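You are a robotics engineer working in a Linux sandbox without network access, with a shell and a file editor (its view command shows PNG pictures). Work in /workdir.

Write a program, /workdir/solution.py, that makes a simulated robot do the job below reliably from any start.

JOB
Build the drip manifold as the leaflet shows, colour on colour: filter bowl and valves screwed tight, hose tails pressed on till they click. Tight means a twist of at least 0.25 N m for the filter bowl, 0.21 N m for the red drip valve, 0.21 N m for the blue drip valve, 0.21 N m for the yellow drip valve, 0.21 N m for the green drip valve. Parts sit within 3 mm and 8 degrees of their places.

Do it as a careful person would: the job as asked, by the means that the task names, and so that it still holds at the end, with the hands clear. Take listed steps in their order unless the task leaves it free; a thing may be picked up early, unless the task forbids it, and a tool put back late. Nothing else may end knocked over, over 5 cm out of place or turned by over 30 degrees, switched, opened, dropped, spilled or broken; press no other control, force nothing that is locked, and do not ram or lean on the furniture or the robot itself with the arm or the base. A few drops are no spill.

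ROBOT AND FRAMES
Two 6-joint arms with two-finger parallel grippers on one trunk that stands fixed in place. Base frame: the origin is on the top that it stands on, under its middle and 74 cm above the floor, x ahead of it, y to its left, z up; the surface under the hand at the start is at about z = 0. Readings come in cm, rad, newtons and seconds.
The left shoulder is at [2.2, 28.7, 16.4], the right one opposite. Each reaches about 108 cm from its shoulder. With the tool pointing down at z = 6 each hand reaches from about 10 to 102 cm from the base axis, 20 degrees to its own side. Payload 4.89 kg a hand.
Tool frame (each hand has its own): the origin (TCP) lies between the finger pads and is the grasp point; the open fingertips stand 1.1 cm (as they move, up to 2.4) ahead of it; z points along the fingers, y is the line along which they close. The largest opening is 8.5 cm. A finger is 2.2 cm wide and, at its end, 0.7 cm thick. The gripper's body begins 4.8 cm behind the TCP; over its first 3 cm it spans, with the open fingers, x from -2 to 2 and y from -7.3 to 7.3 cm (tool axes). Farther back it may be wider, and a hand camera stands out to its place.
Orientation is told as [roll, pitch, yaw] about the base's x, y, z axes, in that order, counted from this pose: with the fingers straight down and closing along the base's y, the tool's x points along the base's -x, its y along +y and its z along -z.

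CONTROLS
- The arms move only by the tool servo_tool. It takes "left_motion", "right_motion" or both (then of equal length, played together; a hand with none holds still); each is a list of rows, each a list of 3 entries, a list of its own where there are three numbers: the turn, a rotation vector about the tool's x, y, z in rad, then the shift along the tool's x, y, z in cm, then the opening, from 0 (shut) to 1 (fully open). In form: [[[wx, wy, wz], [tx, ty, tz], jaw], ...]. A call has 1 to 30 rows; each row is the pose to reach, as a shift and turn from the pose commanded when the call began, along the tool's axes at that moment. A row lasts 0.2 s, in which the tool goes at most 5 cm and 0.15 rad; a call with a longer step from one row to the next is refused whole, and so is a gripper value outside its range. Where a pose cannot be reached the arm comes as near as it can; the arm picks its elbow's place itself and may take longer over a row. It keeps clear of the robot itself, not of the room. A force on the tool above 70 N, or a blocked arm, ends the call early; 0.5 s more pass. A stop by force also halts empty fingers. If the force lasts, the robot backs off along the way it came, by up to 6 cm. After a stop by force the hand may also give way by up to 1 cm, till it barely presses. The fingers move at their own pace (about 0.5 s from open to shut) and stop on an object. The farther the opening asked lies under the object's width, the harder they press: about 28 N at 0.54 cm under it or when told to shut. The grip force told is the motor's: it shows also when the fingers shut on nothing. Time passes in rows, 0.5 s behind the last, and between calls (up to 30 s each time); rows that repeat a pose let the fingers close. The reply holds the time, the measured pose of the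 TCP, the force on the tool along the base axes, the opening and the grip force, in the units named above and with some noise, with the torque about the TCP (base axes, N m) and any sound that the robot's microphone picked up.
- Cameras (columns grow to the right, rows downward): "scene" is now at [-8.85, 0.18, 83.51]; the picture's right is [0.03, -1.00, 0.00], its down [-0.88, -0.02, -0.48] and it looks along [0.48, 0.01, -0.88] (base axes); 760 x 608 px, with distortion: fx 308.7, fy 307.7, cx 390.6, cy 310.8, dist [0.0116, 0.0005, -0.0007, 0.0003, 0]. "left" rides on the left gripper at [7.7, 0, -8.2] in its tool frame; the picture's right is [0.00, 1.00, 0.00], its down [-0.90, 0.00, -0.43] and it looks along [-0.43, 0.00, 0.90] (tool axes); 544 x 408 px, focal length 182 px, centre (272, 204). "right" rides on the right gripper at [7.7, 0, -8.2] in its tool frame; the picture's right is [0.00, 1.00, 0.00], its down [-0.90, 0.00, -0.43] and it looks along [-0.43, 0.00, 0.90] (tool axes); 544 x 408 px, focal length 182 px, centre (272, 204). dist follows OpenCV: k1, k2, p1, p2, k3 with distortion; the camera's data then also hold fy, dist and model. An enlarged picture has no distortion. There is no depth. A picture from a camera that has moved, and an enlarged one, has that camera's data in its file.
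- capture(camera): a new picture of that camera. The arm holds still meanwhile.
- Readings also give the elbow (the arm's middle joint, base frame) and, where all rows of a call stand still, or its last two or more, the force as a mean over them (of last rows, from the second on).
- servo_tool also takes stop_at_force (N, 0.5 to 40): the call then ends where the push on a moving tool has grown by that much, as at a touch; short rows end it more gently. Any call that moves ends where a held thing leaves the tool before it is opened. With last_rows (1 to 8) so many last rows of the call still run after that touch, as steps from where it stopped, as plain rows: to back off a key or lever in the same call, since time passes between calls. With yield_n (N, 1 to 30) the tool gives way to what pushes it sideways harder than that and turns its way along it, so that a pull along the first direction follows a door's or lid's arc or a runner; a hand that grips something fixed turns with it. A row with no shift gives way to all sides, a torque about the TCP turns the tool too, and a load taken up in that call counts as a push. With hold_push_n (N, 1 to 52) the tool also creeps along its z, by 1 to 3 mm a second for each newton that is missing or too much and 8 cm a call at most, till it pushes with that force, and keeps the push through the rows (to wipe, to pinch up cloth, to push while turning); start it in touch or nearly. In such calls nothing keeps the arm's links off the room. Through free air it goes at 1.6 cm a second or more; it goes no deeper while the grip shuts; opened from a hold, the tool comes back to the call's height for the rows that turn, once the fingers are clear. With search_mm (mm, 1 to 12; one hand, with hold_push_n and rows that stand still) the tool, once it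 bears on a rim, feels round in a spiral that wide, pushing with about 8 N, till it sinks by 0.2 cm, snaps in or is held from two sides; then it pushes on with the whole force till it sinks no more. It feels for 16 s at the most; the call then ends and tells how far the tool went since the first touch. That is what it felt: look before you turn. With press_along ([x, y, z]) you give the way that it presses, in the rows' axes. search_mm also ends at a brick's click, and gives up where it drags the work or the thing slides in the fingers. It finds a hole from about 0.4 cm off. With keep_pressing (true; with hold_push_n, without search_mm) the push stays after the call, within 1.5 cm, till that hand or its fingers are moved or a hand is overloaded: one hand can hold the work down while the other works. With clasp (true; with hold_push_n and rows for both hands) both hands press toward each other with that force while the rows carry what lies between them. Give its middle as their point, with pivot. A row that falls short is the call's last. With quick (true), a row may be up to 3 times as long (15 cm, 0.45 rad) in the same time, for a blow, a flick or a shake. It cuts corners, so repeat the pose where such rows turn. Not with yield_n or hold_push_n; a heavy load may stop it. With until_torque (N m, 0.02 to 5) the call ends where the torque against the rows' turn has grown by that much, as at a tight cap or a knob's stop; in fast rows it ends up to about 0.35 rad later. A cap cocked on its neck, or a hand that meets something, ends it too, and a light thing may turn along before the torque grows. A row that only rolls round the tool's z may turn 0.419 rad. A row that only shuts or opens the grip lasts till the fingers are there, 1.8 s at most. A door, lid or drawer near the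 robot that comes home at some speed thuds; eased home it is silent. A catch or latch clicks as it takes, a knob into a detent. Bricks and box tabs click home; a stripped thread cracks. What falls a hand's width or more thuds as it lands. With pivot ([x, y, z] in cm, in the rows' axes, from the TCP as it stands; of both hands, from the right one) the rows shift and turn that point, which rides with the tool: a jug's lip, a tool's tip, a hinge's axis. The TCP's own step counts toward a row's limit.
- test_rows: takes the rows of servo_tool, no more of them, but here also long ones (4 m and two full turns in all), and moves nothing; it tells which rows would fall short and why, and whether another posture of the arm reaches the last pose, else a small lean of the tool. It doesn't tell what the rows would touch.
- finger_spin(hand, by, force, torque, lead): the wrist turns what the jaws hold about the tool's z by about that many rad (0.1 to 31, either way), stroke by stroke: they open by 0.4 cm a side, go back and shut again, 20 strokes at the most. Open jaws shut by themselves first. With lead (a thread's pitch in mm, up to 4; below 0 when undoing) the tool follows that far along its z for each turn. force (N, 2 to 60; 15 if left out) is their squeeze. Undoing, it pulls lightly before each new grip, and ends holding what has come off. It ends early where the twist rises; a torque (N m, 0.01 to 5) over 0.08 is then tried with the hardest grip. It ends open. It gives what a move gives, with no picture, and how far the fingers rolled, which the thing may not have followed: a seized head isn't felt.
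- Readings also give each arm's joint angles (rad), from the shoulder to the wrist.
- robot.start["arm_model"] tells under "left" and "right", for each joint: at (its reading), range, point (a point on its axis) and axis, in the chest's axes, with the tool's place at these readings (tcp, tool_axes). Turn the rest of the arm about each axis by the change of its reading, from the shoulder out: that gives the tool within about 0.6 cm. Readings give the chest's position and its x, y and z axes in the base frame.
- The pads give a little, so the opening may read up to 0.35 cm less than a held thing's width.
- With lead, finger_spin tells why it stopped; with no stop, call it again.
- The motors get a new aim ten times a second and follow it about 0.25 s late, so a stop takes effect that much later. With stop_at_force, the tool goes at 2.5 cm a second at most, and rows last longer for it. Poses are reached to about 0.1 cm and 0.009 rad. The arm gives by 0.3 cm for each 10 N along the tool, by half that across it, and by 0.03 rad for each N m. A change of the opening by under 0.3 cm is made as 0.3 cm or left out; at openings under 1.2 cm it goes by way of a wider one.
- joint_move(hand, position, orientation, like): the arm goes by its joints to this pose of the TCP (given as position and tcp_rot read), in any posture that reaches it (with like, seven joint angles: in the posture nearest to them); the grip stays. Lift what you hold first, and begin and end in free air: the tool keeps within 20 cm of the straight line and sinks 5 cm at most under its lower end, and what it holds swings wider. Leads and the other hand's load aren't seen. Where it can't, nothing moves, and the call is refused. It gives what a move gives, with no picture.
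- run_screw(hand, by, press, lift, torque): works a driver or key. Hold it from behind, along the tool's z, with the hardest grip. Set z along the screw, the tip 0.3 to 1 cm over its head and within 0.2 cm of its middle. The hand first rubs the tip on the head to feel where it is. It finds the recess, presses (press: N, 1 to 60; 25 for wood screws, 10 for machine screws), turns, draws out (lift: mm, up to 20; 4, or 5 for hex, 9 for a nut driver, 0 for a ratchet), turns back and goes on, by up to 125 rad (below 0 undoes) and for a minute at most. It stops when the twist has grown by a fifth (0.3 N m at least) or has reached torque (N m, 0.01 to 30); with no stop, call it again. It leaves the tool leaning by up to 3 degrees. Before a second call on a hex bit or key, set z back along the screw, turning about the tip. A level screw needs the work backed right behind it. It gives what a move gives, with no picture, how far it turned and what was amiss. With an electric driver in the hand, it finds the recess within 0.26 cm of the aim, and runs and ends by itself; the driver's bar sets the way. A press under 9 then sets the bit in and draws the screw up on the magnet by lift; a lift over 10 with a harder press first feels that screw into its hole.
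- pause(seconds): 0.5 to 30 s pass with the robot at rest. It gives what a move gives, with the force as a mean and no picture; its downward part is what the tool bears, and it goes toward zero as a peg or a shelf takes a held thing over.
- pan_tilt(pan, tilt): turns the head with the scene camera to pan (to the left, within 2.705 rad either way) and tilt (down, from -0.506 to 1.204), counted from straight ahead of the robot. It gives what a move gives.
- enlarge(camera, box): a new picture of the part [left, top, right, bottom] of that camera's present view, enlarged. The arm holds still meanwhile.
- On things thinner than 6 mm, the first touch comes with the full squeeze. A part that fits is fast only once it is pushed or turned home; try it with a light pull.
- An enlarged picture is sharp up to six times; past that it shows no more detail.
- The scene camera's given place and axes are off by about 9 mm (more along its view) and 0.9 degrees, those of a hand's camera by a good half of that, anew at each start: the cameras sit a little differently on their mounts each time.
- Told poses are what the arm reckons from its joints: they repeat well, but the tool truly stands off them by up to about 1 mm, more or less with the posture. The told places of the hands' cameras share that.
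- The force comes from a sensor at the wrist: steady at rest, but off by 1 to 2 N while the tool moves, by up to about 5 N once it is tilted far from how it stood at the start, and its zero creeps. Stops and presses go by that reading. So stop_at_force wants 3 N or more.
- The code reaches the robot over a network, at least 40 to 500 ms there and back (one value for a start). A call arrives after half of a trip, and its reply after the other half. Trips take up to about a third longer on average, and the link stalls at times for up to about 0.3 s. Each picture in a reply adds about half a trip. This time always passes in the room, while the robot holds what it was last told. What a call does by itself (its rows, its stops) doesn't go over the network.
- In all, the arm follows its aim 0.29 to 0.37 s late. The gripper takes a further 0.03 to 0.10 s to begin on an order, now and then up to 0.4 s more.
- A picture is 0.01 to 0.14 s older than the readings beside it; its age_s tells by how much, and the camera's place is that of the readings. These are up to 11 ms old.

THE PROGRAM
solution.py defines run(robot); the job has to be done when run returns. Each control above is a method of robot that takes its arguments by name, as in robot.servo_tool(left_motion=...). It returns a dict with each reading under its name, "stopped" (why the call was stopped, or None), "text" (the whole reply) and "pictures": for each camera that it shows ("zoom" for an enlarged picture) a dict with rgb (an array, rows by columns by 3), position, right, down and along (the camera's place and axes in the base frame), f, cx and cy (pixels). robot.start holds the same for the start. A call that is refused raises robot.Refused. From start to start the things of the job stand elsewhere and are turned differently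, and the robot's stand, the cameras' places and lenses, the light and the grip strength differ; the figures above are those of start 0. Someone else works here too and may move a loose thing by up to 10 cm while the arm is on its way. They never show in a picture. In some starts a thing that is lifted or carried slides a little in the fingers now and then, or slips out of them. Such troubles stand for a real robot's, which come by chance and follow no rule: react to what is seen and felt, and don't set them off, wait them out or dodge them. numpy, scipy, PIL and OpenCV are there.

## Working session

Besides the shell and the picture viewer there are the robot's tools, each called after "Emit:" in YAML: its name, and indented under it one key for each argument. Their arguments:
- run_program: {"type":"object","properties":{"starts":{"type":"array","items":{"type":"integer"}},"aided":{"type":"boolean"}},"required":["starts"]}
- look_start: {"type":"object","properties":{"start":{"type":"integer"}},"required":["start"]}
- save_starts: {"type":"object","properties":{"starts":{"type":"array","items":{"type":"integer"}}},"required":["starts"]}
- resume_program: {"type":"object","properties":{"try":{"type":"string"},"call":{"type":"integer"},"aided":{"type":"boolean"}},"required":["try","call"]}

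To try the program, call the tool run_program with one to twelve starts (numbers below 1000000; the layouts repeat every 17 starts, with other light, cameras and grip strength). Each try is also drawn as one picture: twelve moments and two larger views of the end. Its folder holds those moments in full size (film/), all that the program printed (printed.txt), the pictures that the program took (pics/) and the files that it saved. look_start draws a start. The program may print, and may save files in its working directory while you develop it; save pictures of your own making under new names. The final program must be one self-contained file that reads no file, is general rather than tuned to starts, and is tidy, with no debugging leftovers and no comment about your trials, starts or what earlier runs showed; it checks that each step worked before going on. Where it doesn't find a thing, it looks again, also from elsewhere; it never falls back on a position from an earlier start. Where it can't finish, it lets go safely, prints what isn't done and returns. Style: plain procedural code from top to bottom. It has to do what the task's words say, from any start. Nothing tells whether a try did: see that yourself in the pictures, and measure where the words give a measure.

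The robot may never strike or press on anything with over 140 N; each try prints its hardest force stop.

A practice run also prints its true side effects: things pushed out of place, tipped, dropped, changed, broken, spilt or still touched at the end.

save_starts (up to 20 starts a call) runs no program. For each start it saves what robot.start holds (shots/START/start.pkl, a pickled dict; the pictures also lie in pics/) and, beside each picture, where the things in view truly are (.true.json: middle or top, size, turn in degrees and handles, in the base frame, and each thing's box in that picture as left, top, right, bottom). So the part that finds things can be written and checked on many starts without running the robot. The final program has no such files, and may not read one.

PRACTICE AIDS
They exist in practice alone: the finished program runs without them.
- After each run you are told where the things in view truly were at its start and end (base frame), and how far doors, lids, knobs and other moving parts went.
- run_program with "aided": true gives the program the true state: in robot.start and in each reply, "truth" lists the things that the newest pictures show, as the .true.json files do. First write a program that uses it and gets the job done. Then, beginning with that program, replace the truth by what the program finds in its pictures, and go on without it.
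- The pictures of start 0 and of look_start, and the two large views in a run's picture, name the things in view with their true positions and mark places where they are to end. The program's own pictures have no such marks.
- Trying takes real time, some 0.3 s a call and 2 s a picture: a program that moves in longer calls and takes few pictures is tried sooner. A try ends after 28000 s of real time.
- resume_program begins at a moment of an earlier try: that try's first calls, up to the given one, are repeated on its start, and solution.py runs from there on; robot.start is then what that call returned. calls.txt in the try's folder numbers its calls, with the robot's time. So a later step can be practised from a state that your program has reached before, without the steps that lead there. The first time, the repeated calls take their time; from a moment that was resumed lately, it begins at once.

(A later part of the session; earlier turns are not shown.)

Emit:
run_program:
  starts: [306,307,308,309,310,311,312,313,314,315,316,317]

```text
start 306: the program ran to its end; ended at 1430 s after 944 calls; force stops 0; side effects: none; picture: runs/037_start306/film.png
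truly, at the start (base frame, cm): manifold board middle [32.3, 2.0, 4.0], turned -90.0 degrees; filter seal middle [44.8, 23.5, 1.9], turned -90.0 degrees; filter screen middle [42.7, 37.3, 3.7], turned 103.0 degrees; valve washer middle [36.8, 31.0, 1.9], turned -90.0 degrees; valve washer middle [36.8, 23.5, 1.9], turned -90.0 degrees; valve washer middle [29.8, 31.0, 1.9], turned -90.0 degrees; valve washer middle [29.8, 23.5, 1.9], turned -90.0 degrees; filter bowl middle [33.6, 38.4, 4.3], turned -16.0 degrees; red drip valve middle [52.7, -47.5, 1.4], turned 114.0 degrees; red hose tail middle [40.7, -20.1, 3.4], turned 106.0 degrees; blue drip valve middle [45.6, 14.2, 2.9], turned 167.0 degrees; blue hose tail middle [38.8, -46.7, 1.5], turned -9.0 degrees; yellow drip valve middle [35.7, -33.9, 3.8], turned -76.0 degrees; yellow hose tail middle [35.1, -25.7, 3.4], turned 65.0 degrees; green drip valve middle [46.0, -24.0, 3.8], turned 160.0 degrees; green hose tail middle [52.8, -31.7, 1.4], turned -99.0 degrees
truly, at the end (base frame, cm): manifold board middle [32.0, 2.0, 4.0], turned -91.0 degrees; filter seal middle [36.8, 8.5, 6.4], turned -64.0 degrees; filter screen middle [36.7, 8.5, 9.0], turned 178.0 degrees; valve washer middle [28.8, 11.9, 6.4], turned 29.0 degrees; valve washer middle [28.5, -7.9, 6.4], turned -166.0 degrees; valve washer middle [28.7, 5.3, 6.4], turned -32.0 degrees; valve washer middle [28.6, -1.2, 6.4], turned -167.0 degrees; filter bowl middle [36.7, 8.5, 10.0], turned 50.0 degrees; red drip valve middle [28.8, 11.9, 9.5], turned 17.0 degrees; red hose tail middle [28.8, 12.0, 13.1], turned 180.0 degrees; blue drip valve middle [28.7, 5.4, 9.5], turned 142.0 degrees; blue hose tail middle [28.7, 5.4, 13.1], turned 83.0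 degrees; yellow drip valve middle [28.6, -1.2, 9.5], turned 169.0 degrees; yellow hose tail middle [28.6, -1.2, 13.1], turned -25.0 degrees; green drip valve middle [28.4, -7.9, 9.5], turned -29.0 degrees; green hose tail middle [28.5, -7.8, 13.1], turned -78.0 degrees
Mounting the white screen.
Mounting the orange seal.
Mounting the black bowl.
Mounting the orange washer.
Mounting the orange washer.
Mounting the orange washer.
Mounting the orange washer.
Mounting the green valve.
Mounting the yellow valve.
Mounting the blue valve.
Mounting the red valve.
Mounting the green tail.
Mounting the yellow tail.
Mounting the blue tail.
Mounting the red tail.
The manifold is built.

start 307: the program ran to its end; ended at 1449 s after 979 calls; force stops 0; side effects: none; picture: runs/037_start307/film.png
truly, at the start (base frame, cm): manifold board middle [32.3, 12.0, 4.0], turned -90.0 degrees; filter seal middle [44.8, 33.5, 1.9], turned -90.0 degrees; filter screen middle [41.7, 52.3, 3.7], turned 167.0 degrees; valve washer middle [36.8, 41.0, 1.9], turned -90.0 degrees; valve washer middle [36.8, 33.5, 1.9], turned -90.0 degrees; valve washer middle [29.8, 41.0, 1.9], turned -90.0 degrees; valve washer middle [29.8, 33.5, 1.9], turned -90.0 degrees; filter bowl middle [50.7, 57.0, 3.8], turned 8.0 degrees; red drip valve middle [52.1, -37.2, 1.5], turned -165.0 degrees; red hose tail middle [32.4, -12.4, 3.4], turned -123.0 degrees; blue drip valve middle [46.3, 3.2, 2.9], turned 171.0 degrees; blue hose tail middle [44.1, -23.8, 3.4], turned 156.0 degrees; yellow drip valve middle [41.6, -36.4, 1.4], turned 16.0 degrees; yellow hose tail middle [40.2, -6.0, 3.4], turned 177.0 degrees; green drip valve middle [57.0, -22.9, 1.4], turned 135.0 degrees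; green hose tail middle [32.7, -22.1, 3.4], turned -77.0 degrees
truly, at the end (base frame, cm): manifold board middle [31.9, 12.8, 4.0], turned -90.0 degrees; filter seal middle [36.4, 19.3, 6.4], turned -87.0 degrees; filter screen middle [36.5, 19.3, 9.0], turned -133.0 degrees; valve washer middle [28.6, 9.4, 6.4], turned 104.0 degrees; valve washer middle [28.5, 2.8, 6.4], turned 164.0 degrees; valve washer middle [28.6, 22.7, 6.4], turned 14.0 degrees; filter bowl middle [36.5, 19.4, 10.0], turned 54.0 degrees; red drip valve middle [28.5, 22.8, 9.5], turned -172.0 degrees; red hose tail middle [28.5, 22.7, 13.1], turned -64.0 degrees; blue drip valve middle [28.6, 16.1, 9.5], turned 145.0 degrees; blue hose tail middle [28.5, 16.1, 13.1], turned -133.0 degrees; yellow drip valve middle [28.5, 9.6, 9.5], turned -178.0 degrees; yellow hose tail middle [28.5, 9.5, 13.1], turned 27.0 degrees; green drip valve middle [28.5, 2.8, 9.5], turned 0.0 degrees; green hose tail middle [28.5, 2.9, 13.1], turned 169.0 degrees; brown shorts middle [31.1, -48.2, 3.2], its own corners (two of the hem, then the upper outer ends) [[26.8, -44.3, 0.1], [28.8, -55.0, 0.1], [31.6, -56.1, 2.3], [22.5, -45.0, 0.1]], the middle of its top edge [32.4, -56.2, 5.1], 21% lying open
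Mounting the white screen.
Mounting the orange seal.
Mounting the black bowl.
Mounting the orange washer.
Mounting the orange washer.
Setback: it has shifted in the fingers
Mounting the orange washer.
Mounting the orange washer.
Mounting the green valve.
Mounting the yellow valve.
Mounting the blue valve.
Mounting the red valve.
Mounting the green tail.
Mounting the yellow tail.
Mounting the blue tail.
Mounting the red tail.
The manifold is built.

start 308: the program did not end by itself; ended at 129 s after 82 calls; force stops 0; side effects: drip screen is still touched; picture: runs/037_start308/film.png
truly, at the start (base frame, cm): manifold board middle [32.3, 2.0, 4.0], turned -90.0 degrees; filter seal middle [44.8, 23.5, 1.9], turned -90.0 degrees; filter screen middle [49.0, 34.0, 3.7], turned 70.0 degrees; valve washer middle [36.8, 31.0, 1.9], turned -90.0 degrees; valve washer middle [36.8, 23.5, 1.9], turned -90.0 degrees; valve washer middle [29.8, 31.0, 1.9], turned -90.0 degrees; valve washer middle [29.8, 23.5, 1.9], turned -90.0 degrees; filter bowl middle [40.6, 47.1, 4.0], turned 179.0 degrees; red drip valve middle [44.2, -29.9, 3.8], turned 12.0 degrees; red hose tail middle [27.9, -24.9, 3.4], turned 21.0 degrees; blue drip valve middle [47.6, 3.2, 2.9], turned -104.0 degrees; blue hose tail middle [30.5, -40.2, 3.4], turned -62.0 degrees; yellow drip valve middle [48.1, -37.4, 3.8], turned 40.0 degrees; yellow hose tail middle [42.9, -24.5, 3.4], turned 151.0 degrees; green drip valve middle [39.4, -41.3, 3.8], turned -30.0 degrees; green hose tail middle [41.8, -34.9, 3.4], turned -87.0 degrees
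truly, at the end (base frame, cm): manifold board middle [32.3, 2.0, 4.0], turned -90.0 degrees; filter seal middle [44.8, 23.5, 1.9], turned -90.0 degrees; filter screen middle [49.0, 34.0, 6.7], turned 70.0 degrees; valve washer middle [36.8, 31.0, 1.9], turned -90.0 degrees; valve washer middle [36.8, 23.5, 1.9], turned -90.0 degrees; valve washer middle [29.8, 31.0, 1.9], turned -90.0 degrees; valve washer middle [29.8, 23.5, 1.9], turned -90.0 degrees; filter bowl middle [40.6, 47.1, 4.0], turned 179.0 degrees; red drip valve middle [44.2, -29.9, 3.8], turned 12.0 degrees; red hose tail middle [27.9, -24.9, 3.4], turned 21.0 degrees; blue drip valve middle [47.6, 3.2, 2.9], turned -104.0 degrees; blue hose tail middle [30.5, -40.2, 3.4], turned -62.0 degrees; yellow drip valve middle [48.1, -37.4, 3.8], turned 40.0 degrees; yellow hose tail middle [42.9, -24.5, 3.4], turned 151.0 degrees; green drip valve middle [39.4, -41.3, 3.8], turned -30.0 degrees; green hose tail middle [41.8, -34.9, 3.4], turned -87.0 degrees
Mounting the white screen.

start 309: the program ran to its end; ended at 1988 s after 1077 calls; force stops 0; side effects: none; picture: runs/037_start309/film.png
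truly, at the start (base frame, cm): manifold board middle [32.3, 12.0, 4.0], turned -90.0 degrees; filter seal middle [44.8, 33.5, 1.9], turned -90.0 degrees; filter screen middle [49.5, 54.8, 3.7], turned -44.0 degrees; valve washer middle [36.8, 41.0, 1.9], turned -90.0 degrees; valve washer middle [36.8, 33.5, 1.9], turned -90.0 degrees; valve washer middle [29.8, 41.0, 1.9], turned -90.0 degrees; valve washer middle [29.8, 33.5, 1.9], turned -90.0 degrees; red drip valve middle [56.4, -25.1, 1.5], turned -140.0 degrees; red hose tail middle [29.7, -16.6, 3.4], turned -67.0 degrees; blue drip valve middle [45.6, 11.5, 2.9], turned 95.0 degrees; blue hose tail middle [33.7, -25.4, 3.4], turned -19.0 degrees; yellow drip valve middle [42.9, -29.8, 3.8], turned -166.0 degrees; yellow hose tail middle [36.1, -10.7, 3.4], turned 8.0 degrees; green drip valve middle [55.6, -17.3, 1.4], turned 89.0 degrees; green hose tail middle [36.8, -19.3, 3.4], turned -19.0 degrees; jar sealer switch middle [89.5, 26.0, 15.8], turned to -0.0 degrees (shut 0.0, open 50.0)
truly, at the end (base frame, cm): manifold board middle [31.6, 11.2, 4.0], turned -92.0 degrees; filter seal middle [36.5, 17.7, 6.4], turned -98.0 degrees; filter screen middle [36.4, 17.6, 9.0], turned 13.0 degrees; valve washer middle [28.6, 21.2, 6.4], turned -1.0 degrees; filter bowl middle [36.4, 17.7, 10.0], turned 138.0 degrees; red drip valve middle [28.5, 21.3, 9.5], turned -171.0 degrees; red hose tail middle [28.5, 21.3, 13.1], turned -9.0 degrees; blue drip valve middle [28.4, 14.7, 9.5], turned 126.0 degrees; blue hose tail middle [28.3, 14.7, 13.1], turned 54.0 degrees; yellow drip valve middle [28.1, 8.1, 9.5], turned 153.0 degrees; yellow hose tail middle [28.1, 8.1, 13.1], turned -113.0 degrees; green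 drip valve middle [27.9, 1.5, 9.5], turned 154.0 degrees; green hose tail middle [27.8, 1.5, 13.1], turned -126.0 degrees; brown shorts middle [31.1, -48.2, 3.2], its own corners (two of the hem, then the upper outer ends) [[26.8, -44.3, 0.1], [28.8, -55.0, 0.1], [31.6, -56.1, 2.3], [22.5, -45.0, 0.1]], the middle of its top edge [32.4, -56.2, 5.1], 21% lying open; filter parts board middle [33.3, 42.0, 1.1], turned -90.0 degrees
truly, parts that move: jar sealer switch turns from 0 (shut) to 50 (open) degrees: -0 at the start, -0 to -0 on the way, -0 at the end
Mounting the white screen.
Mounting the orange seal.
Mounting the black bowl.
Mounting the orange washer.
Mounting the orange washer.
Mounting the orange washer.
Mounting the orange washer.
Mounting the green valve.
Mounting the yellow valve.
Setback: the fingers missed it
Mounting the blue valve.
Mounting the red valve.
Mounting the green tail.
Mounting the yellow tail.
Mounting the blue tail.
Mounting the red tail.
The manifold is built.

start 310: the program did not end by itself; ended at 108 s after 64 calls; force stops 0; side effects: none; picture: runs/037_start310/film.png
truly, at the start (base frame, cm): manifold board middle [32.3, 3.2, 4.0], turned -90.0 degrees; filter seal middle [44.8, 23.5, 1.9], turned -90.0 degrees; filter screen middle [41.6, 36.1, 3.7], turned 14.0 degrees; valve washer middle [36.8, 31.0, 1.9], turned -90.0 degrees; valve washer middle [36.8, 23.5, 1.9], turned -90.0 degrees; valve washer middle [29.8, 31.0, 1.9], turned -90.0 degrees; valve washer middle [29.8, 23.5, 1.9], turned -90.0 degrees; filter bowl middle [49.6, 46.9, 3.9], turned -15.0 degrees; red drip valve middle [38.3, -39.1, 3.8], turned 103.0 degrees; red hose tail middle [28.7, -26.5, 3.4], turned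 116.0 degrees; blue drip valve middle [46.5, -2.2, 2.9], turned -163.0 degrees; blue hose tail middle [37.4, -33.0, 3.4], turned -75.0 degrees; yellow drip valve middle [56.6, -38.9, 1.4], turned 58.0 degrees; yellow hose tail middle [38.6, -20.7, 3.4], turned -172.0 degrees; green drip valve middle [44.7, -24.6, 3.8], turned -90.0 degrees; green hose tail middle [55.8, -23.8, 1.3], turned -41.0 degrees
truly, at the end (base frame, cm): manifold board middle [32.3, 3.2, 4.0], turned -90.0 degrees; filter seal middle [44.8, 23.5, 1.9], turned -90.0 degrees; filter screen middle [41.6, 36.1, 3.7], turned 14.0 degrees; valve washer middle [36.8, 31.0, 1.9], turned -90.0 degrees; valve washer middle [36.8, 23.5, 1.9], turned -90.0 degrees; valve washer middle [29.8, 31.0, 1.9], turned -90.0 degrees; valve washer middle [29.8, 23.5, 1.9], turned -90.0 degrees; filter bowl middle [49.6, 46.9, 3.9], turned -15.0 degrees; red drip valve middle [38.3, -39.1, 3.8], turned 103.0 degrees; red hose tail middle [28.7, -26.5, 3.4], turned 116.0 degrees; blue drip valve middle [46.5, -2.2, 2.9], turned -163.0 degrees; blue hose tail middle [37.4, -33.0, 3.4], turned -75.0 degrees; yellow drip valve middle [56.6, -38.9, 1.4], turned 58.0 degrees; yellow hose tail middle [38.6, -20.7, 3.4], turned -172.0 degrees; green drip valve middle [44.7, -24.6, 3.8], turned -90.0 degrees; green hose tail middle [55.8, -23.8, 1.3], turned -41.0 degrees

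start 311: the program ran to its end; ended at 1543 s after 986 calls; force stops 0; side effects: none; picture: runs/037_start311/film.png
truly, at the start (base frame, cm): manifold board middle [39.2, 12.8, 4.0], turned -83.0 degrees; filter seal middle [44.8, 33.5, 1.9], turned -90.0 degrees; filter screen middle [37.2, 47.2, 3.7], turned 79.0 degrees; valve washer middle [36.8, 41.0, 1.9], turned -90.0 degrees; valve washer middle [36.8, 33.5, 1.9], turned -90.0 degrees; valve washer middle [29.8, 41.0, 1.9], turned -90.0 degrees; valve washer middle [29.8, 33.5, 1.9], turned -90.0 degrees; red drip valve middle [31.3, -22.9, 3.8], turned 74.0 degrees; red hose tail middle [34.0, -11.8, 3.4], turned -100.0 degrees; blue drip valve middle [44.7, -7.8, 3.8], turned -90.0 degrees; blue hose tail middle [44.1, -18.8, 3.4], turned -90.0 degrees; yellow drip valve middle [41.4, -34.9, 1.4], turned 6.0 degrees; yellow hose tail middle [37.1, -6.8, 3.4], turned -63.0 degrees; green drip valve middle [54.7, -17.8, 1.7], turned 107.0 degrees; green hose tail middle [33.0, -36.5, 1.6], turned -179.0 degrees; manifold leaflet middle [62.0, 18.9, 13.3], turned -89.0 degrees
truly, at the end (base frame, cm): manifold board middle [39.2, 13.3, 4.0], turned -84.0 degrees; filter seal middle [43.1, 20.4, 6.4], turned 63.0 degrees; valve washer middle [34.8, 22.7, 6.4], turned 21.0 degrees; filter bowl middle [43.1, 20.4, 10.0], turned -89.0 degrees; red drip valve middle [34.7, 22.8, 9.5], turned -154.0 degrees; red hose tail middle [34.7, 22.7, 13.1], turned -34.0 degrees; blue drip valve middle [35.4, 16.1, 9.5], turned -48.0 degrees; blue hose tail middle [35.5, 16.2, 13.1], turned -8.0 degrees; yellow drip valve middle [36.2, 9.7, 9.5], turned 168.0 degrees; yellow hose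 tail middle [36.2, 9.6, 13.1], turned 169.0 degrees; green drip valve middle [37.0, 3.0, 9.5], turned 13.0 degrees; green hose tail middle [37.0, 3.1, 13.1], turned 45.0 degrees; brown shorts middle [31.1, -48.2, 3.2], its own corners (two of the hem, then the upper outer ends) [[26.8, -44.3, 0.1], [28.8, -55.0, 0.1], [31.6, -56.1, 2.3], [22.5, -45.0, 0.1]], the middle of its top edge [32.4, -56.2, 5.1], 21% lying open; filter parts board middle [33.3, 42.0, 1.1], turned -90.0 degrees
Mounting the white screen.
Mounting the orange seal.
Mounting the black bowl.
Mounting the orange washer.
Mounting the orange washer.
Mounting the orange washer.
Mounting the orange washer.
Mounting the green valve.
Mounting the yellow valve.
Mounting the blue valve.
Mounting the red valve.
Mounting the green tail.
Mounting the yellow tail.
Mounting the blue tail.
Mounting the red tail.
The manifold is built.

start 312: the program ran to its end; ended at 899 s after 519 calls; force stops 0; side effects: none; picture: runs/037_start312/film.png
truly, at the start (base frame, cm): manifold board middle [32.5, 12.7, 4.0], turned -91.0 degrees; filter seal middle [44.0, 34.0, 1.9], turned -89.0 degrees; filter screen middle [51.3, 42.6, 2.8], turned -19.0 degrees; valve washer middle [35.9, 41.3, 1.9], turned -89.0 degrees; valve washer middle [36.0, 33.8, 1.9], turned -89.0 degrees; valve washer middle [28.9, 41.2, 1.9], turned -89.0 degrees; valve washer middle [29.0, 33.7, 1.9], turned -89.0 degrees; red drip valve middle [46.5, -11.0, 3.8], turned 16.0 degrees; red hose tail middle [41.4, -15.6, 3.4], turned 12.0 degrees; blue drip valve middle [45.9, 0.9, 2.9], turned -49.0 degrees; blue hose tail middle [34.5, -35.8, 1.5], turned -10.0 degrees; yellow drip valve middle [55.9, -19.5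, 1.4], turned 62.0 degrees; yellow hose tail middle [29.0, -16.1, 3.4], turned -33.0 degrees; green drip valve middle [59.0, -11.3, 1.4], turned 42.0 degrees; green hose tail middle [41.9, -23.9, 3.4], turned 109.0 degrees; manifold leaflet middle [61.7, 11.2, 13.3], turned -91.0 degrees
truly, at the end (base frame, cm): manifold board middle [32.1, 13.4, 4.0], turned -90.0 degrees; filter seal middle [36.7, 20.0, 6.4], turned -81.0 degrees; filter screen middle [36.7, 20.0, 9.0], turned 56.0 degrees; valve washer middle [28.7, 10.0, 6.4], turned 152.0 degrees; valve washer middle [28.7, 3.5, 6.4], turned 166.0 degrees; valve washer middle [28.7, 16.6, 6.4], turned 76.0 degrees; valve washer middle [28.7, 23.3, 6.4], turned 11.0 degrees; filter bowl middle [36.6, 20.0, 10.0], turned 177.0 degrees; red drip valve middle [46.5, -11.0, 3.8], turned 16.0 degrees; red hose tail middle [41.4, -15.6, 3.4], turned 12.0 degrees; blue drip valve middle [45.9, 0.9, 2.9], turned -49.0 degrees; blue hose tail middle [34.5, -35.8, 1.5], turned -10.0 degrees; yellow drip valve middle [55.9, -19.5, 1.4], turned 62.0 degrees; yellow hose tail middle [29.0, -16.1, 3.4], turned -33.0 degrees; green drip valve middle [58.5, -11.1, 1.5], turned 44.0 degrees; green hose tail middle [41.9, -23.9, 3.4], turned 109.0 degrees
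Mounting the white screen.
Mounting the orange seal.
Mounting the black bowl.
Mounting the orange washer.
Mounting the orange washer.
Mounting the orange washer.
Mounting the orange washer.
Mounting the green valve.
Setback: something is in the way of the fingers
Setback: there is no room to grip it
Setback: there is no room to grip it
Setback: there is no room to grip it
Setback: there is no room to grip it
Setback: there is no room to grip it
Setback: there is no room to grip it
Not done: green valve, yellow valve, blue valve, red valve, green tail, yellow tail, blue tail, red tail.

start 313: the program ran to its end; ended at 1452 s after 957 calls; force stops 0; side effects: none; picture: runs/037_start313/film.png
truly, at the start (base frame, cm): manifold board middle [32.3, 2.0, 4.0], turned -90.0 degrees; filter seal middle [44.8, 23.5, 1.9], turned -90.0 degrees; filter screen middle [48.8, 33.3, 3.7], turned 30.0 degrees; valve washer middle [36.8, 31.0, 1.9], turned -90.0 degrees; valve washer middle [36.8, 23.5, 1.9], turned -90.0 degrees; valve washer middle [29.8, 31.0, 1.9], turned -90.0 degrees; valve washer middle [29.8, 23.5, 1.9], turned -90.0 degrees; filter bowl middle [38.0, 41.0, 4.3], turned -55.0 degrees; red drip valve middle [54.2, -24.3, 1.4], turned 81.0 degrees; red hose tail middle [38.3, -24.2, 3.4], turned 39.0 degrees; blue drip valve middle [47.8, -6.0, 2.9], turned -148.0 degrees; blue hose tail middle [55.4, -37.8, 1.3], turned 96.0 degrees; yellow drip valve middle [30.9, -36.8, 3.8], turned 10.0 degrees; yellow hose tail middle [29.2, -16.7, 3.4], turned -2.0 degrees; green drip valve middle [38.8, -36.6, 3.8], turned 65.0 degrees; green hose tail middle [37.6, -31.2, 3.4], turned 44.0 degrees
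truly, at the end (base frame, cm): manifold board middle [32.2, 1.8, 4.0], turned -91.0 degrees; filter seal middle [36.8, 8.4, 6.4], turned -46.0 degrees; filter screen middle [36.8, 8.4, 9.0], turned 119.0 degrees; valve washer middle [28.9, 5.2, 6.4], turned -29.0 degrees; valve washer middle [28.8, -8.0, 6.4], turned -166.0 degrees; valve washer middle [29.0, 11.7, 6.4], turned 29.0 degrees; valve washer middle [28.8, -1.4, 6.4], turned -166.0 degrees; filter bowl middle [36.9, 8.4, 10.0], turned 4.0 degrees; red drip valve middle [28.9, 11.7, 9.5], turned 18.0 degrees; red hose tail middle [28.9, 11.7, 13.1], turned 113.0 degrees; blue drip valve middle [28.8, 5.1, 9.5], turned -54.0 degrees; blue hose tail middle [28.9, 5.1, 13.1], turned -58.0 degrees; yellow drip valve middle [28.8, -1.5, 9.5], turned -30.0 degrees; yellow hose tail middle [28.8, -1.5, 13.1], turned -153.0 degrees; green drip valve middle [28.8, -8.1, 9.5], turned 11.0 degrees; green hose tail middle [28.7, -8.1, 13.1], turned -76.0 degrees
Mounting the white screen.
Mounting the orange seal.
Mounting the black bowl.
Mounting the orange washer.
Mounting the orange washer.
Mounting the orange washer.
Mounting the orange washer.
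Mounting the green valve.
Mounting the yellow valve.
Mounting the blue valve.
Mounting the red valve.
Mounting the green tail.
Mounting the yellow tail.
Mounting the blue tail.
Mounting the red tail.
The manifold is built.

start 314: the program ran to its end; ended at 1473 s after 970 calls; force stops 0; side effects: none; picture: runs/037_start314/film.png
truly, at the start (base frame, cm): manifold board middle [32.3, 12.0, 4.0], turned -90.0 degrees; filter seal middle [44.8, 33.5, 1.9], turned -90.0 degrees; filter screen middle [49.1, 40.4, 3.7], turned 151.0 degrees; valve washer middle [36.8, 41.0, 1.9], turned -90.0 degrees; valve washer middle [36.8, 33.5, 1.9], turned -90.0 degrees; valve washer middle [29.8, 41.0, 1.9], turned -90.0 degrees; valve washer middle [29.8, 33.5, 1.9], turned -90.0 degrees; filter bowl middle [33.5, 55.0, 4.3], turned 155.0 degrees; red drip valve middle [41.9, -22.6, 3.8], turned -173.0 degrees; red hose tail middle [28.6, -12.9, 3.4], turned -59.0 degrees; blue drip valve middle [47.9, -6.8, 3.8], turned 39.0 degrees; blue hose tail middle [55.1, -22.9, 1.5], turned 84.0 degrees; yellow drip valve middle [50.5, -37.7, 1.4], turned -36.0 degrees; yellow hose tail middle [39.1, -5.5, 3.4], turned 34.0 degrees; green drip valve middle [42.2, -17.2, 3.8], turned -122.0 degrees; green hose tail middle [35.8, -37.0, 1.4], turned 18.0 degrees
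truly, at the end (base frame, cm): manifold board middle [31.8, 12.5, 4.0], turned -92.0 degrees; filter seal middle [36.5, 19.0, 6.4], turned -93.0 degrees; filter screen middle [36.5, 19.0, 9.0], turned -136.0 degrees; valve washer middle [28.2, 2.6, 6.4], turned 161.0 degrees; valve washer middle [28.4, 9.3, 6.4], turned 163.0 degrees; valve washer middle [28.7, 22.5, 6.4], turned -3.0 degrees; valve washer middle [28.5, 15.9, 6.4], turned 73.0 degrees; filter bowl middle [36.6, 19.0, 10.0], turned -171.0 degrees; red drip valve middle [28.6, 22.6, 9.5], turned -152.0 degrees; red hose tail middle [28.7, 22.5, 13.1], turned 0.0 degrees; blue drip valve middle [28.6, 15.9, 9.5], turned 118.0 degrees; blue hose tail middle [28.5, 15.9, 13.1], turned -149.0 degrees; yellow drip valve middle [28.3, 9.4, 9.5], turned 178.0 degrees; yellow hose tail middle [28.3, 9.3, 13.1], turned -133.0 degrees; green drip valve middle [28.1, 2.8, 9.5], turned -179.0 degrees; green hose tail middle [28.1, 2.7, 13.1], turned 162.0 degrees
Mounting the white screen.
Mounting the orange seal.
Mounting the black bowl.
Mounting the orange washer.
Mounting the orange washer.
Mounting the orange washer.
Mounting the orange washer.
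Mounting the green valve.
Mounting the yellow valve.
Mounting the blue valve.
Mounting the red valve.
Mounting the green tail.
Mounting the yellow tail.
Mounting the blue tail.
Mounting the red tail.
The manifold is built.

start 315: the program did not end by itself; ended at 98 s after 64 calls; force stops 0; side effects: none; picture: runs/037_start315/film.png
truly, at the start (base frame, cm): manifold board middle [32.3, 2.0, 4.0], turned -90.0 degrees; filter seal middle [44.8, 23.5, 1.9], turned -90.0 degrees; filter screen middle [31.2, 42.5, 3.7], turned -108.0 degrees; valve washer middle [36.8, 31.0, 1.9], turned -90.0 degrees; valve washer middle [36.8, 23.5, 1.9], turned -90.0 degrees; valve washer middle [29.8, 31.0, 1.9], turned -90.0 degrees; valve washer middle [29.8, 23.5, 1.9], turned -90.0 degrees; filter bowl middle [46.1, 46.7, 4.1], turned 12.0 degrees; red drip valve middle [42.6, -29.8, 3.8], turned -146.0 degrees; red hose tail middle [37.1, -26.5, 3.4], turned 77.0 degrees; blue drip valve middle [47.8, -18.7, 3.8], turned 116.0 degrees; blue hose tail middle [30.5, -27.9, 3.4], turned 126.0 degrees; yellow drip valve middle [46.9, -40.7, 3.8], turned 88.0 degrees; yellow hose tail middle [34.2, -20.8, 3.4], turned 29.0 degrees; green drip valve middle [34.3, -33.5, 3.8], turned 103.0 degrees; green hose tail middle [56.5, -26.6, 2.5], turned -100.0 degrees
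truly, at the end (base frame, cm): manifold board middle [32.3, 2.0, 4.0], turned -90.0 degrees; filter seal middle [44.8, 23.5, 1.9], turned -90.0 degrees; filter screen middle [31.2, 42.5, 3.7], turned -108.0 degrees; valve washer middle [36.8, 31.0, 1.9], turned -90.0 degrees; valve washer middle [36.8, 23.5, 1.9], turned -90.0 degrees; valve washer middle [29.8, 31.0, 1.9], turned -90.0 degrees; valve washer middle [29.8, 23.5, 1.9], turned -90.0 degrees; filter bowl middle [46.1, 46.7, 4.1], turned 12.0 degrees; red drip valve middle [42.6, -29.8, 3.8], turned -146.0 degrees; red hose tail middle [37.1, -26.5, 3.4], turned 77.0 degrees; blue drip valve middle [47.8, -18.7, 3.8], turned 116.0 degrees; blue hose tail middle [30.5, -27.9, 3.4], turned 126.0 degrees; yellow drip valve middle [46.9, -40.7, 3.8], turned 88.0 degrees; yellow hose tail middle [34.2, -20.8, 3.4], turned 29.0 degrees; green drip valve middle [34.3, -33.5, 3.8], turned 103.0 degrees; green hose tail middle [56.5, -26.6, 2.5], turned -100.0 degrees

start 316: the program ran to its end; ended at 1500 s after 931 calls; force stops 0; side effects: none; picture: runs/037_start316/film.png
truly, at the start (base frame, cm): manifold board middle [32.3, 12.0, 4.0], turned -90.0 degrees; filter seal middle [44.8, 33.5, 1.9], turned -90.0 degrees; filter screen middle [37.9, 50.9, 3.7], turned -78.0 degrees; valve washer middle [36.8, 41.0, 1.9], turned -90.0 degrees; valve washer middle [36.8, 33.5, 1.9], turned -90.0 degrees; valve washer middle [29.8, 41.0, 1.9], turned -90.0 degrees; valve washer middle [29.8, 33.5, 1.9], turned -90.0 degrees; filter bowl middle [44.8, 56.9, 4.0], turned 109.0 degrees; red drip valve middle [47.8, -21.3, 3.8], turned -7.0 degrees; red hose tail middle [38.6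, -10.4, 3.4], turned -8.0 degrees; blue drip valve middle [48.2, -5.4, 3.8], turned -107.0 degrees; blue hose tail middle [30.5, -27.7, 3.4], turned -171.0 degrees; yellow drip valve middle [55.5, -31.3, 1.7], turned 85.0 degrees; yellow hose tail middle [30.5, -8.4, 3.4], turned -21.0 degrees; green drip valve middle [44.7, -14.6, 3.8], turned -90.0 degrees; green hose tail middle [38.0, -21.8, 3.4], turned -66.0 degrees
truly, at the end (base frame, cm): manifold board middle [32.6, 12.3, 4.0], turned -91.0 degrees; filter seal middle [37.3, 18.9, 6.4], turned -92.0 degrees; filter screen middle [37.3, 18.8, 9.0], turned -34.0 degrees; valve washer middle [29.1, 9.1, 6.4], turned 162.0 degrees; valve washer middle [28.9, 2.6, 6.4], turned 161.0 degrees; valve washer middle [29.4, 22.2, 6.4], turned -2.0 degrees; filter bowl middle [37.3, 18.8, 10.0], turned 126.0 degrees; red drip valve middle [29.4, 22.2, 9.5], turned 27.0 degrees; red hose tail middle [29.4, 22.3, 13.1], turned 91.0 degrees; blue drip valve middle [29.2, 15.7, 9.5], turned -44.0 degrees; blue hose tail middle [29.2, 15.7, 13.1], turned -82.0 degrees; yellow drip valve middle [29.1, 9.0, 9.5], turned -9.0 degrees; yellow hose tail middle [29.1, 9.1, 13.1], turned -142.0 degrees; green drip valve middle [28.9, 2.6, 9.5], turned 154.0 degrees; green hose tail middle [28.9, 2.5, 13.1], turned -173.0 degrees; brown shorts middle [31.1, -48.2, 3.2], its own corners (two of the hem, then the upper outer ends) [[26.8, -44.3, 0.1], [28.8, -55.0, 0.1], [31.6, -56.1, 2.3], [22.5, -45.0, 0.1]], the middle of its top edge [32.4, -56.2, 5.1], 21% lying open
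Mounting the white screen.
Mounting the orange seal.
Mounting the black bowl.
Mounting the orange washer.
Mounting the orange washer.
Mounting the orange washer.
Mounting the orange washer.
Mounting the green valve.
Mounting the yellow valve.
Mounting the blue valve.
Mounting the red valve.
Mounting the green tail.
Mounting the yellow tail.
Mounting the blue tail.
Mounting the red tail.
Setback: the fingers missed it
The manifold is built.

start 317: the program ran to its end; ended at 1359 s after 864 calls; force stops 0; side effects: none; picture: runs/037_start317/film.png
truly, at the start (base frame, cm): manifold board middle [32.3, 2.0, 4.0], turned -90.0 degrees; filter seal middle [44.8, 23.5, 1.9], turned -90.0 degrees; filter screen middle [42.0, 33.8, 3.7], turned 101.0 degrees; valve washer middle [36.8, 31.0, 1.9], turned -90.0 degrees; valve washer middle [36.8, 23.5, 1.9], turned -90.0 degrees; valve washer middle [29.8, 31.0, 1.9], turned -90.0 degrees; valve washer middle [29.8, 23.5, 1.9], turned -90.0 degrees; filter bowl middle [45.8, 47.3, 4.0], turned 91.0 degrees; red drip valve middle [32.4, -32.2, 3.8], turned -13.0 degrees; red hose tail middle [29.9, -25.3, 3.4], turned 105.0 degrees; blue drip valve middle [47.7, -9.7, 2.9], turned 174.0 degrees; blue hose tail middle [46.5, -21.3, 3.4], turned -1.0 degrees; yellow drip valve middle [46.5, -40.3, 3.8], turned -157.0 degrees; yellow hose tail middle [29.8, -18.7, 3.4], turned -68.0 degrees; green drip valve middle [54.9, -27.5, 1.5], turned -105.0 degrees; green hose tail middle [38.0, -28.4, 3.4], turned 180.0 degrees
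truly, at the end (base frame, cm): manifold board middle [32.2, 2.3, 4.0], turned -90.0 degrees; filter seal middle [36.9, 8.8, 6.4], turned -81.0 degrees; filter screen middle [36.9, 8.8, 9.0], turned -170.0 degrees; valve washer middle [28.8, -1.0, 6.4], turned 179.0 degrees; valve washer middle [28.7, -7.7, 6.4], turned -166.0 degrees; valve washer middle [28.8, 5.6, 6.4], turned -32.0 degrees; valve washer middle [28.9, 12.2, 6.4], turned 44.0 degrees; filter bowl middle [36.9, 8.8, 10.0], turned 128.0 degrees; red drip valve middle [28.9, 12.1, 9.5], turned 20.0 degrees; red hose tail middle [28.9, 12.2, 13.1], turned 180.0 degrees; blue drip valve middle [28.9, 5.6, 9.5], turned 135.0 degrees; blue hose tail middle [28.8, 5.6, 13.1], turned 74.0 degrees; yellow drip valve middle [28.8, -0.9, 9.5], turned 151.0 degrees; yellow hose tail middle [28.8, -1.0, 13.1], turned 157.0 degrees; green drip valve middle [28.7, -7.7, 9.5], turned -34.0 degrees; green hose tail middle [28.7, -7.6, 13.1], turned 90.0 degrees
Mounting the white screen.
Mounting the orange seal.
Mounting the black bowl.
Mounting the orange washer.
Mounting the orange washer.
Mounting the orange washer.
Mounting the orange washer.
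Mounting the green valve.
Mounting the yellow valve.
Mounting the blue valve.
Mounting the red valve.
Mounting the green tail.
Mounting the yellow tail.
Mounting the blue tail.
Mounting the red tail.
The manifold is built.
```

```bash
cd /workdir/runs; for s in 308 310 315; do echo == $s; ls -la 037_start$s | head -20; cat 037_start$s/printed.txt; tail -4 037_start$s/calls.txt | cut -c1-300; done; free -m; dmesg 2>/dev/null | tail; cat /sys/fs/cgroup/memory.events 2>/dev/null; cat /sys/fs/cgroup/memory.max /sys/fs/cgroup/memory.peak 2>/dev/null; df -h /workdir /tmp
```

```text
== 308
total 1704
drwxr-xr-x   4 agent agent    4096 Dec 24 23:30 .
drwxr-xr-x 161 agent agent    4096 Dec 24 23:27 ..
-rw-r--r--   1 agent agent    1552 Jan  1  1970 calls.txt
drwxr-xr-x   2 agent agent    4096 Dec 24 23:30 film
-rw-r--r--   1 agent agent 1630319 Jan  1  1970 film.png
drwxr-xr-x   2 agent agent    4096 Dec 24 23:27 pics
-rw-r--r--   1 agent agent      27 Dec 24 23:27 printed.txt
-rw-r--r--   1 agent agent   82483 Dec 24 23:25 solution.py
Mounting the white screen.
79 124.8 s pause
80 126.5 s servo_tool
81 127.8 s servo_tool
82 129.4 s servo_tool
== 310
total 1636
drwxr-xr-x   4 agent agent    4096 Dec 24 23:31 .
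drwxr-xr-x 161 agent agent    4096 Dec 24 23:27 ..
-rw-r--r--   1 agent agent    1192 Jan  1  1970 calls.txt
drwxr-xr-x   2 agent agent    4096 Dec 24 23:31 film
-rw-r--r--   1 agent agent 1567151 Jan  1  1970 film.png
drwxr-xr-x   2 agent agent    4096 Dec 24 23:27 pics
-rw-r--r--   1 agent agent       0 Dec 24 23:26 printed.txt
-rw-r--r--   1 agent agent   82483 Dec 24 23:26 solution.py
61 103.0 s enlarge
62 106.5 s servo_tool
63 107.8 s pause
64 108.2 s enlarge
== 315
total 1708
drwxr-xr-x   4 agent agent    4096 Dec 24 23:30 .
drwxr-xr-x 161 agent agent    4096 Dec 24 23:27 ..
-rw-r--r--   1 agent agent    1186 Jan  1  1970 calls.txt
drwxr-xr-x   2 agent agent    4096 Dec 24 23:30 film
-rw-r--r--   1 agent agent 1640568 Jan  1  1970 film.png
drwxr-xr-x   2 agent agent    4096 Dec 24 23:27 pics
-rw-r--r--   1 agent agent       0 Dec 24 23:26 printed.txt
-rw-r--r--   1 agent agent   82483 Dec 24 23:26 solution.py
61 93.4 s enlarge
62 96.7 s servo_tool
63 97.8 s pause
64 98.0 s enlarge
               total        used        free      shared  buff/cache   available
Mem:            3984         389        3581          13         262        3595
Swap:              0           0           0
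Filesystem      Size  Used Avail Use% Mounted on
/dev/vda        252G   11G   71G  13% /
/dev/vda        252G   11G   71G  13% /
```

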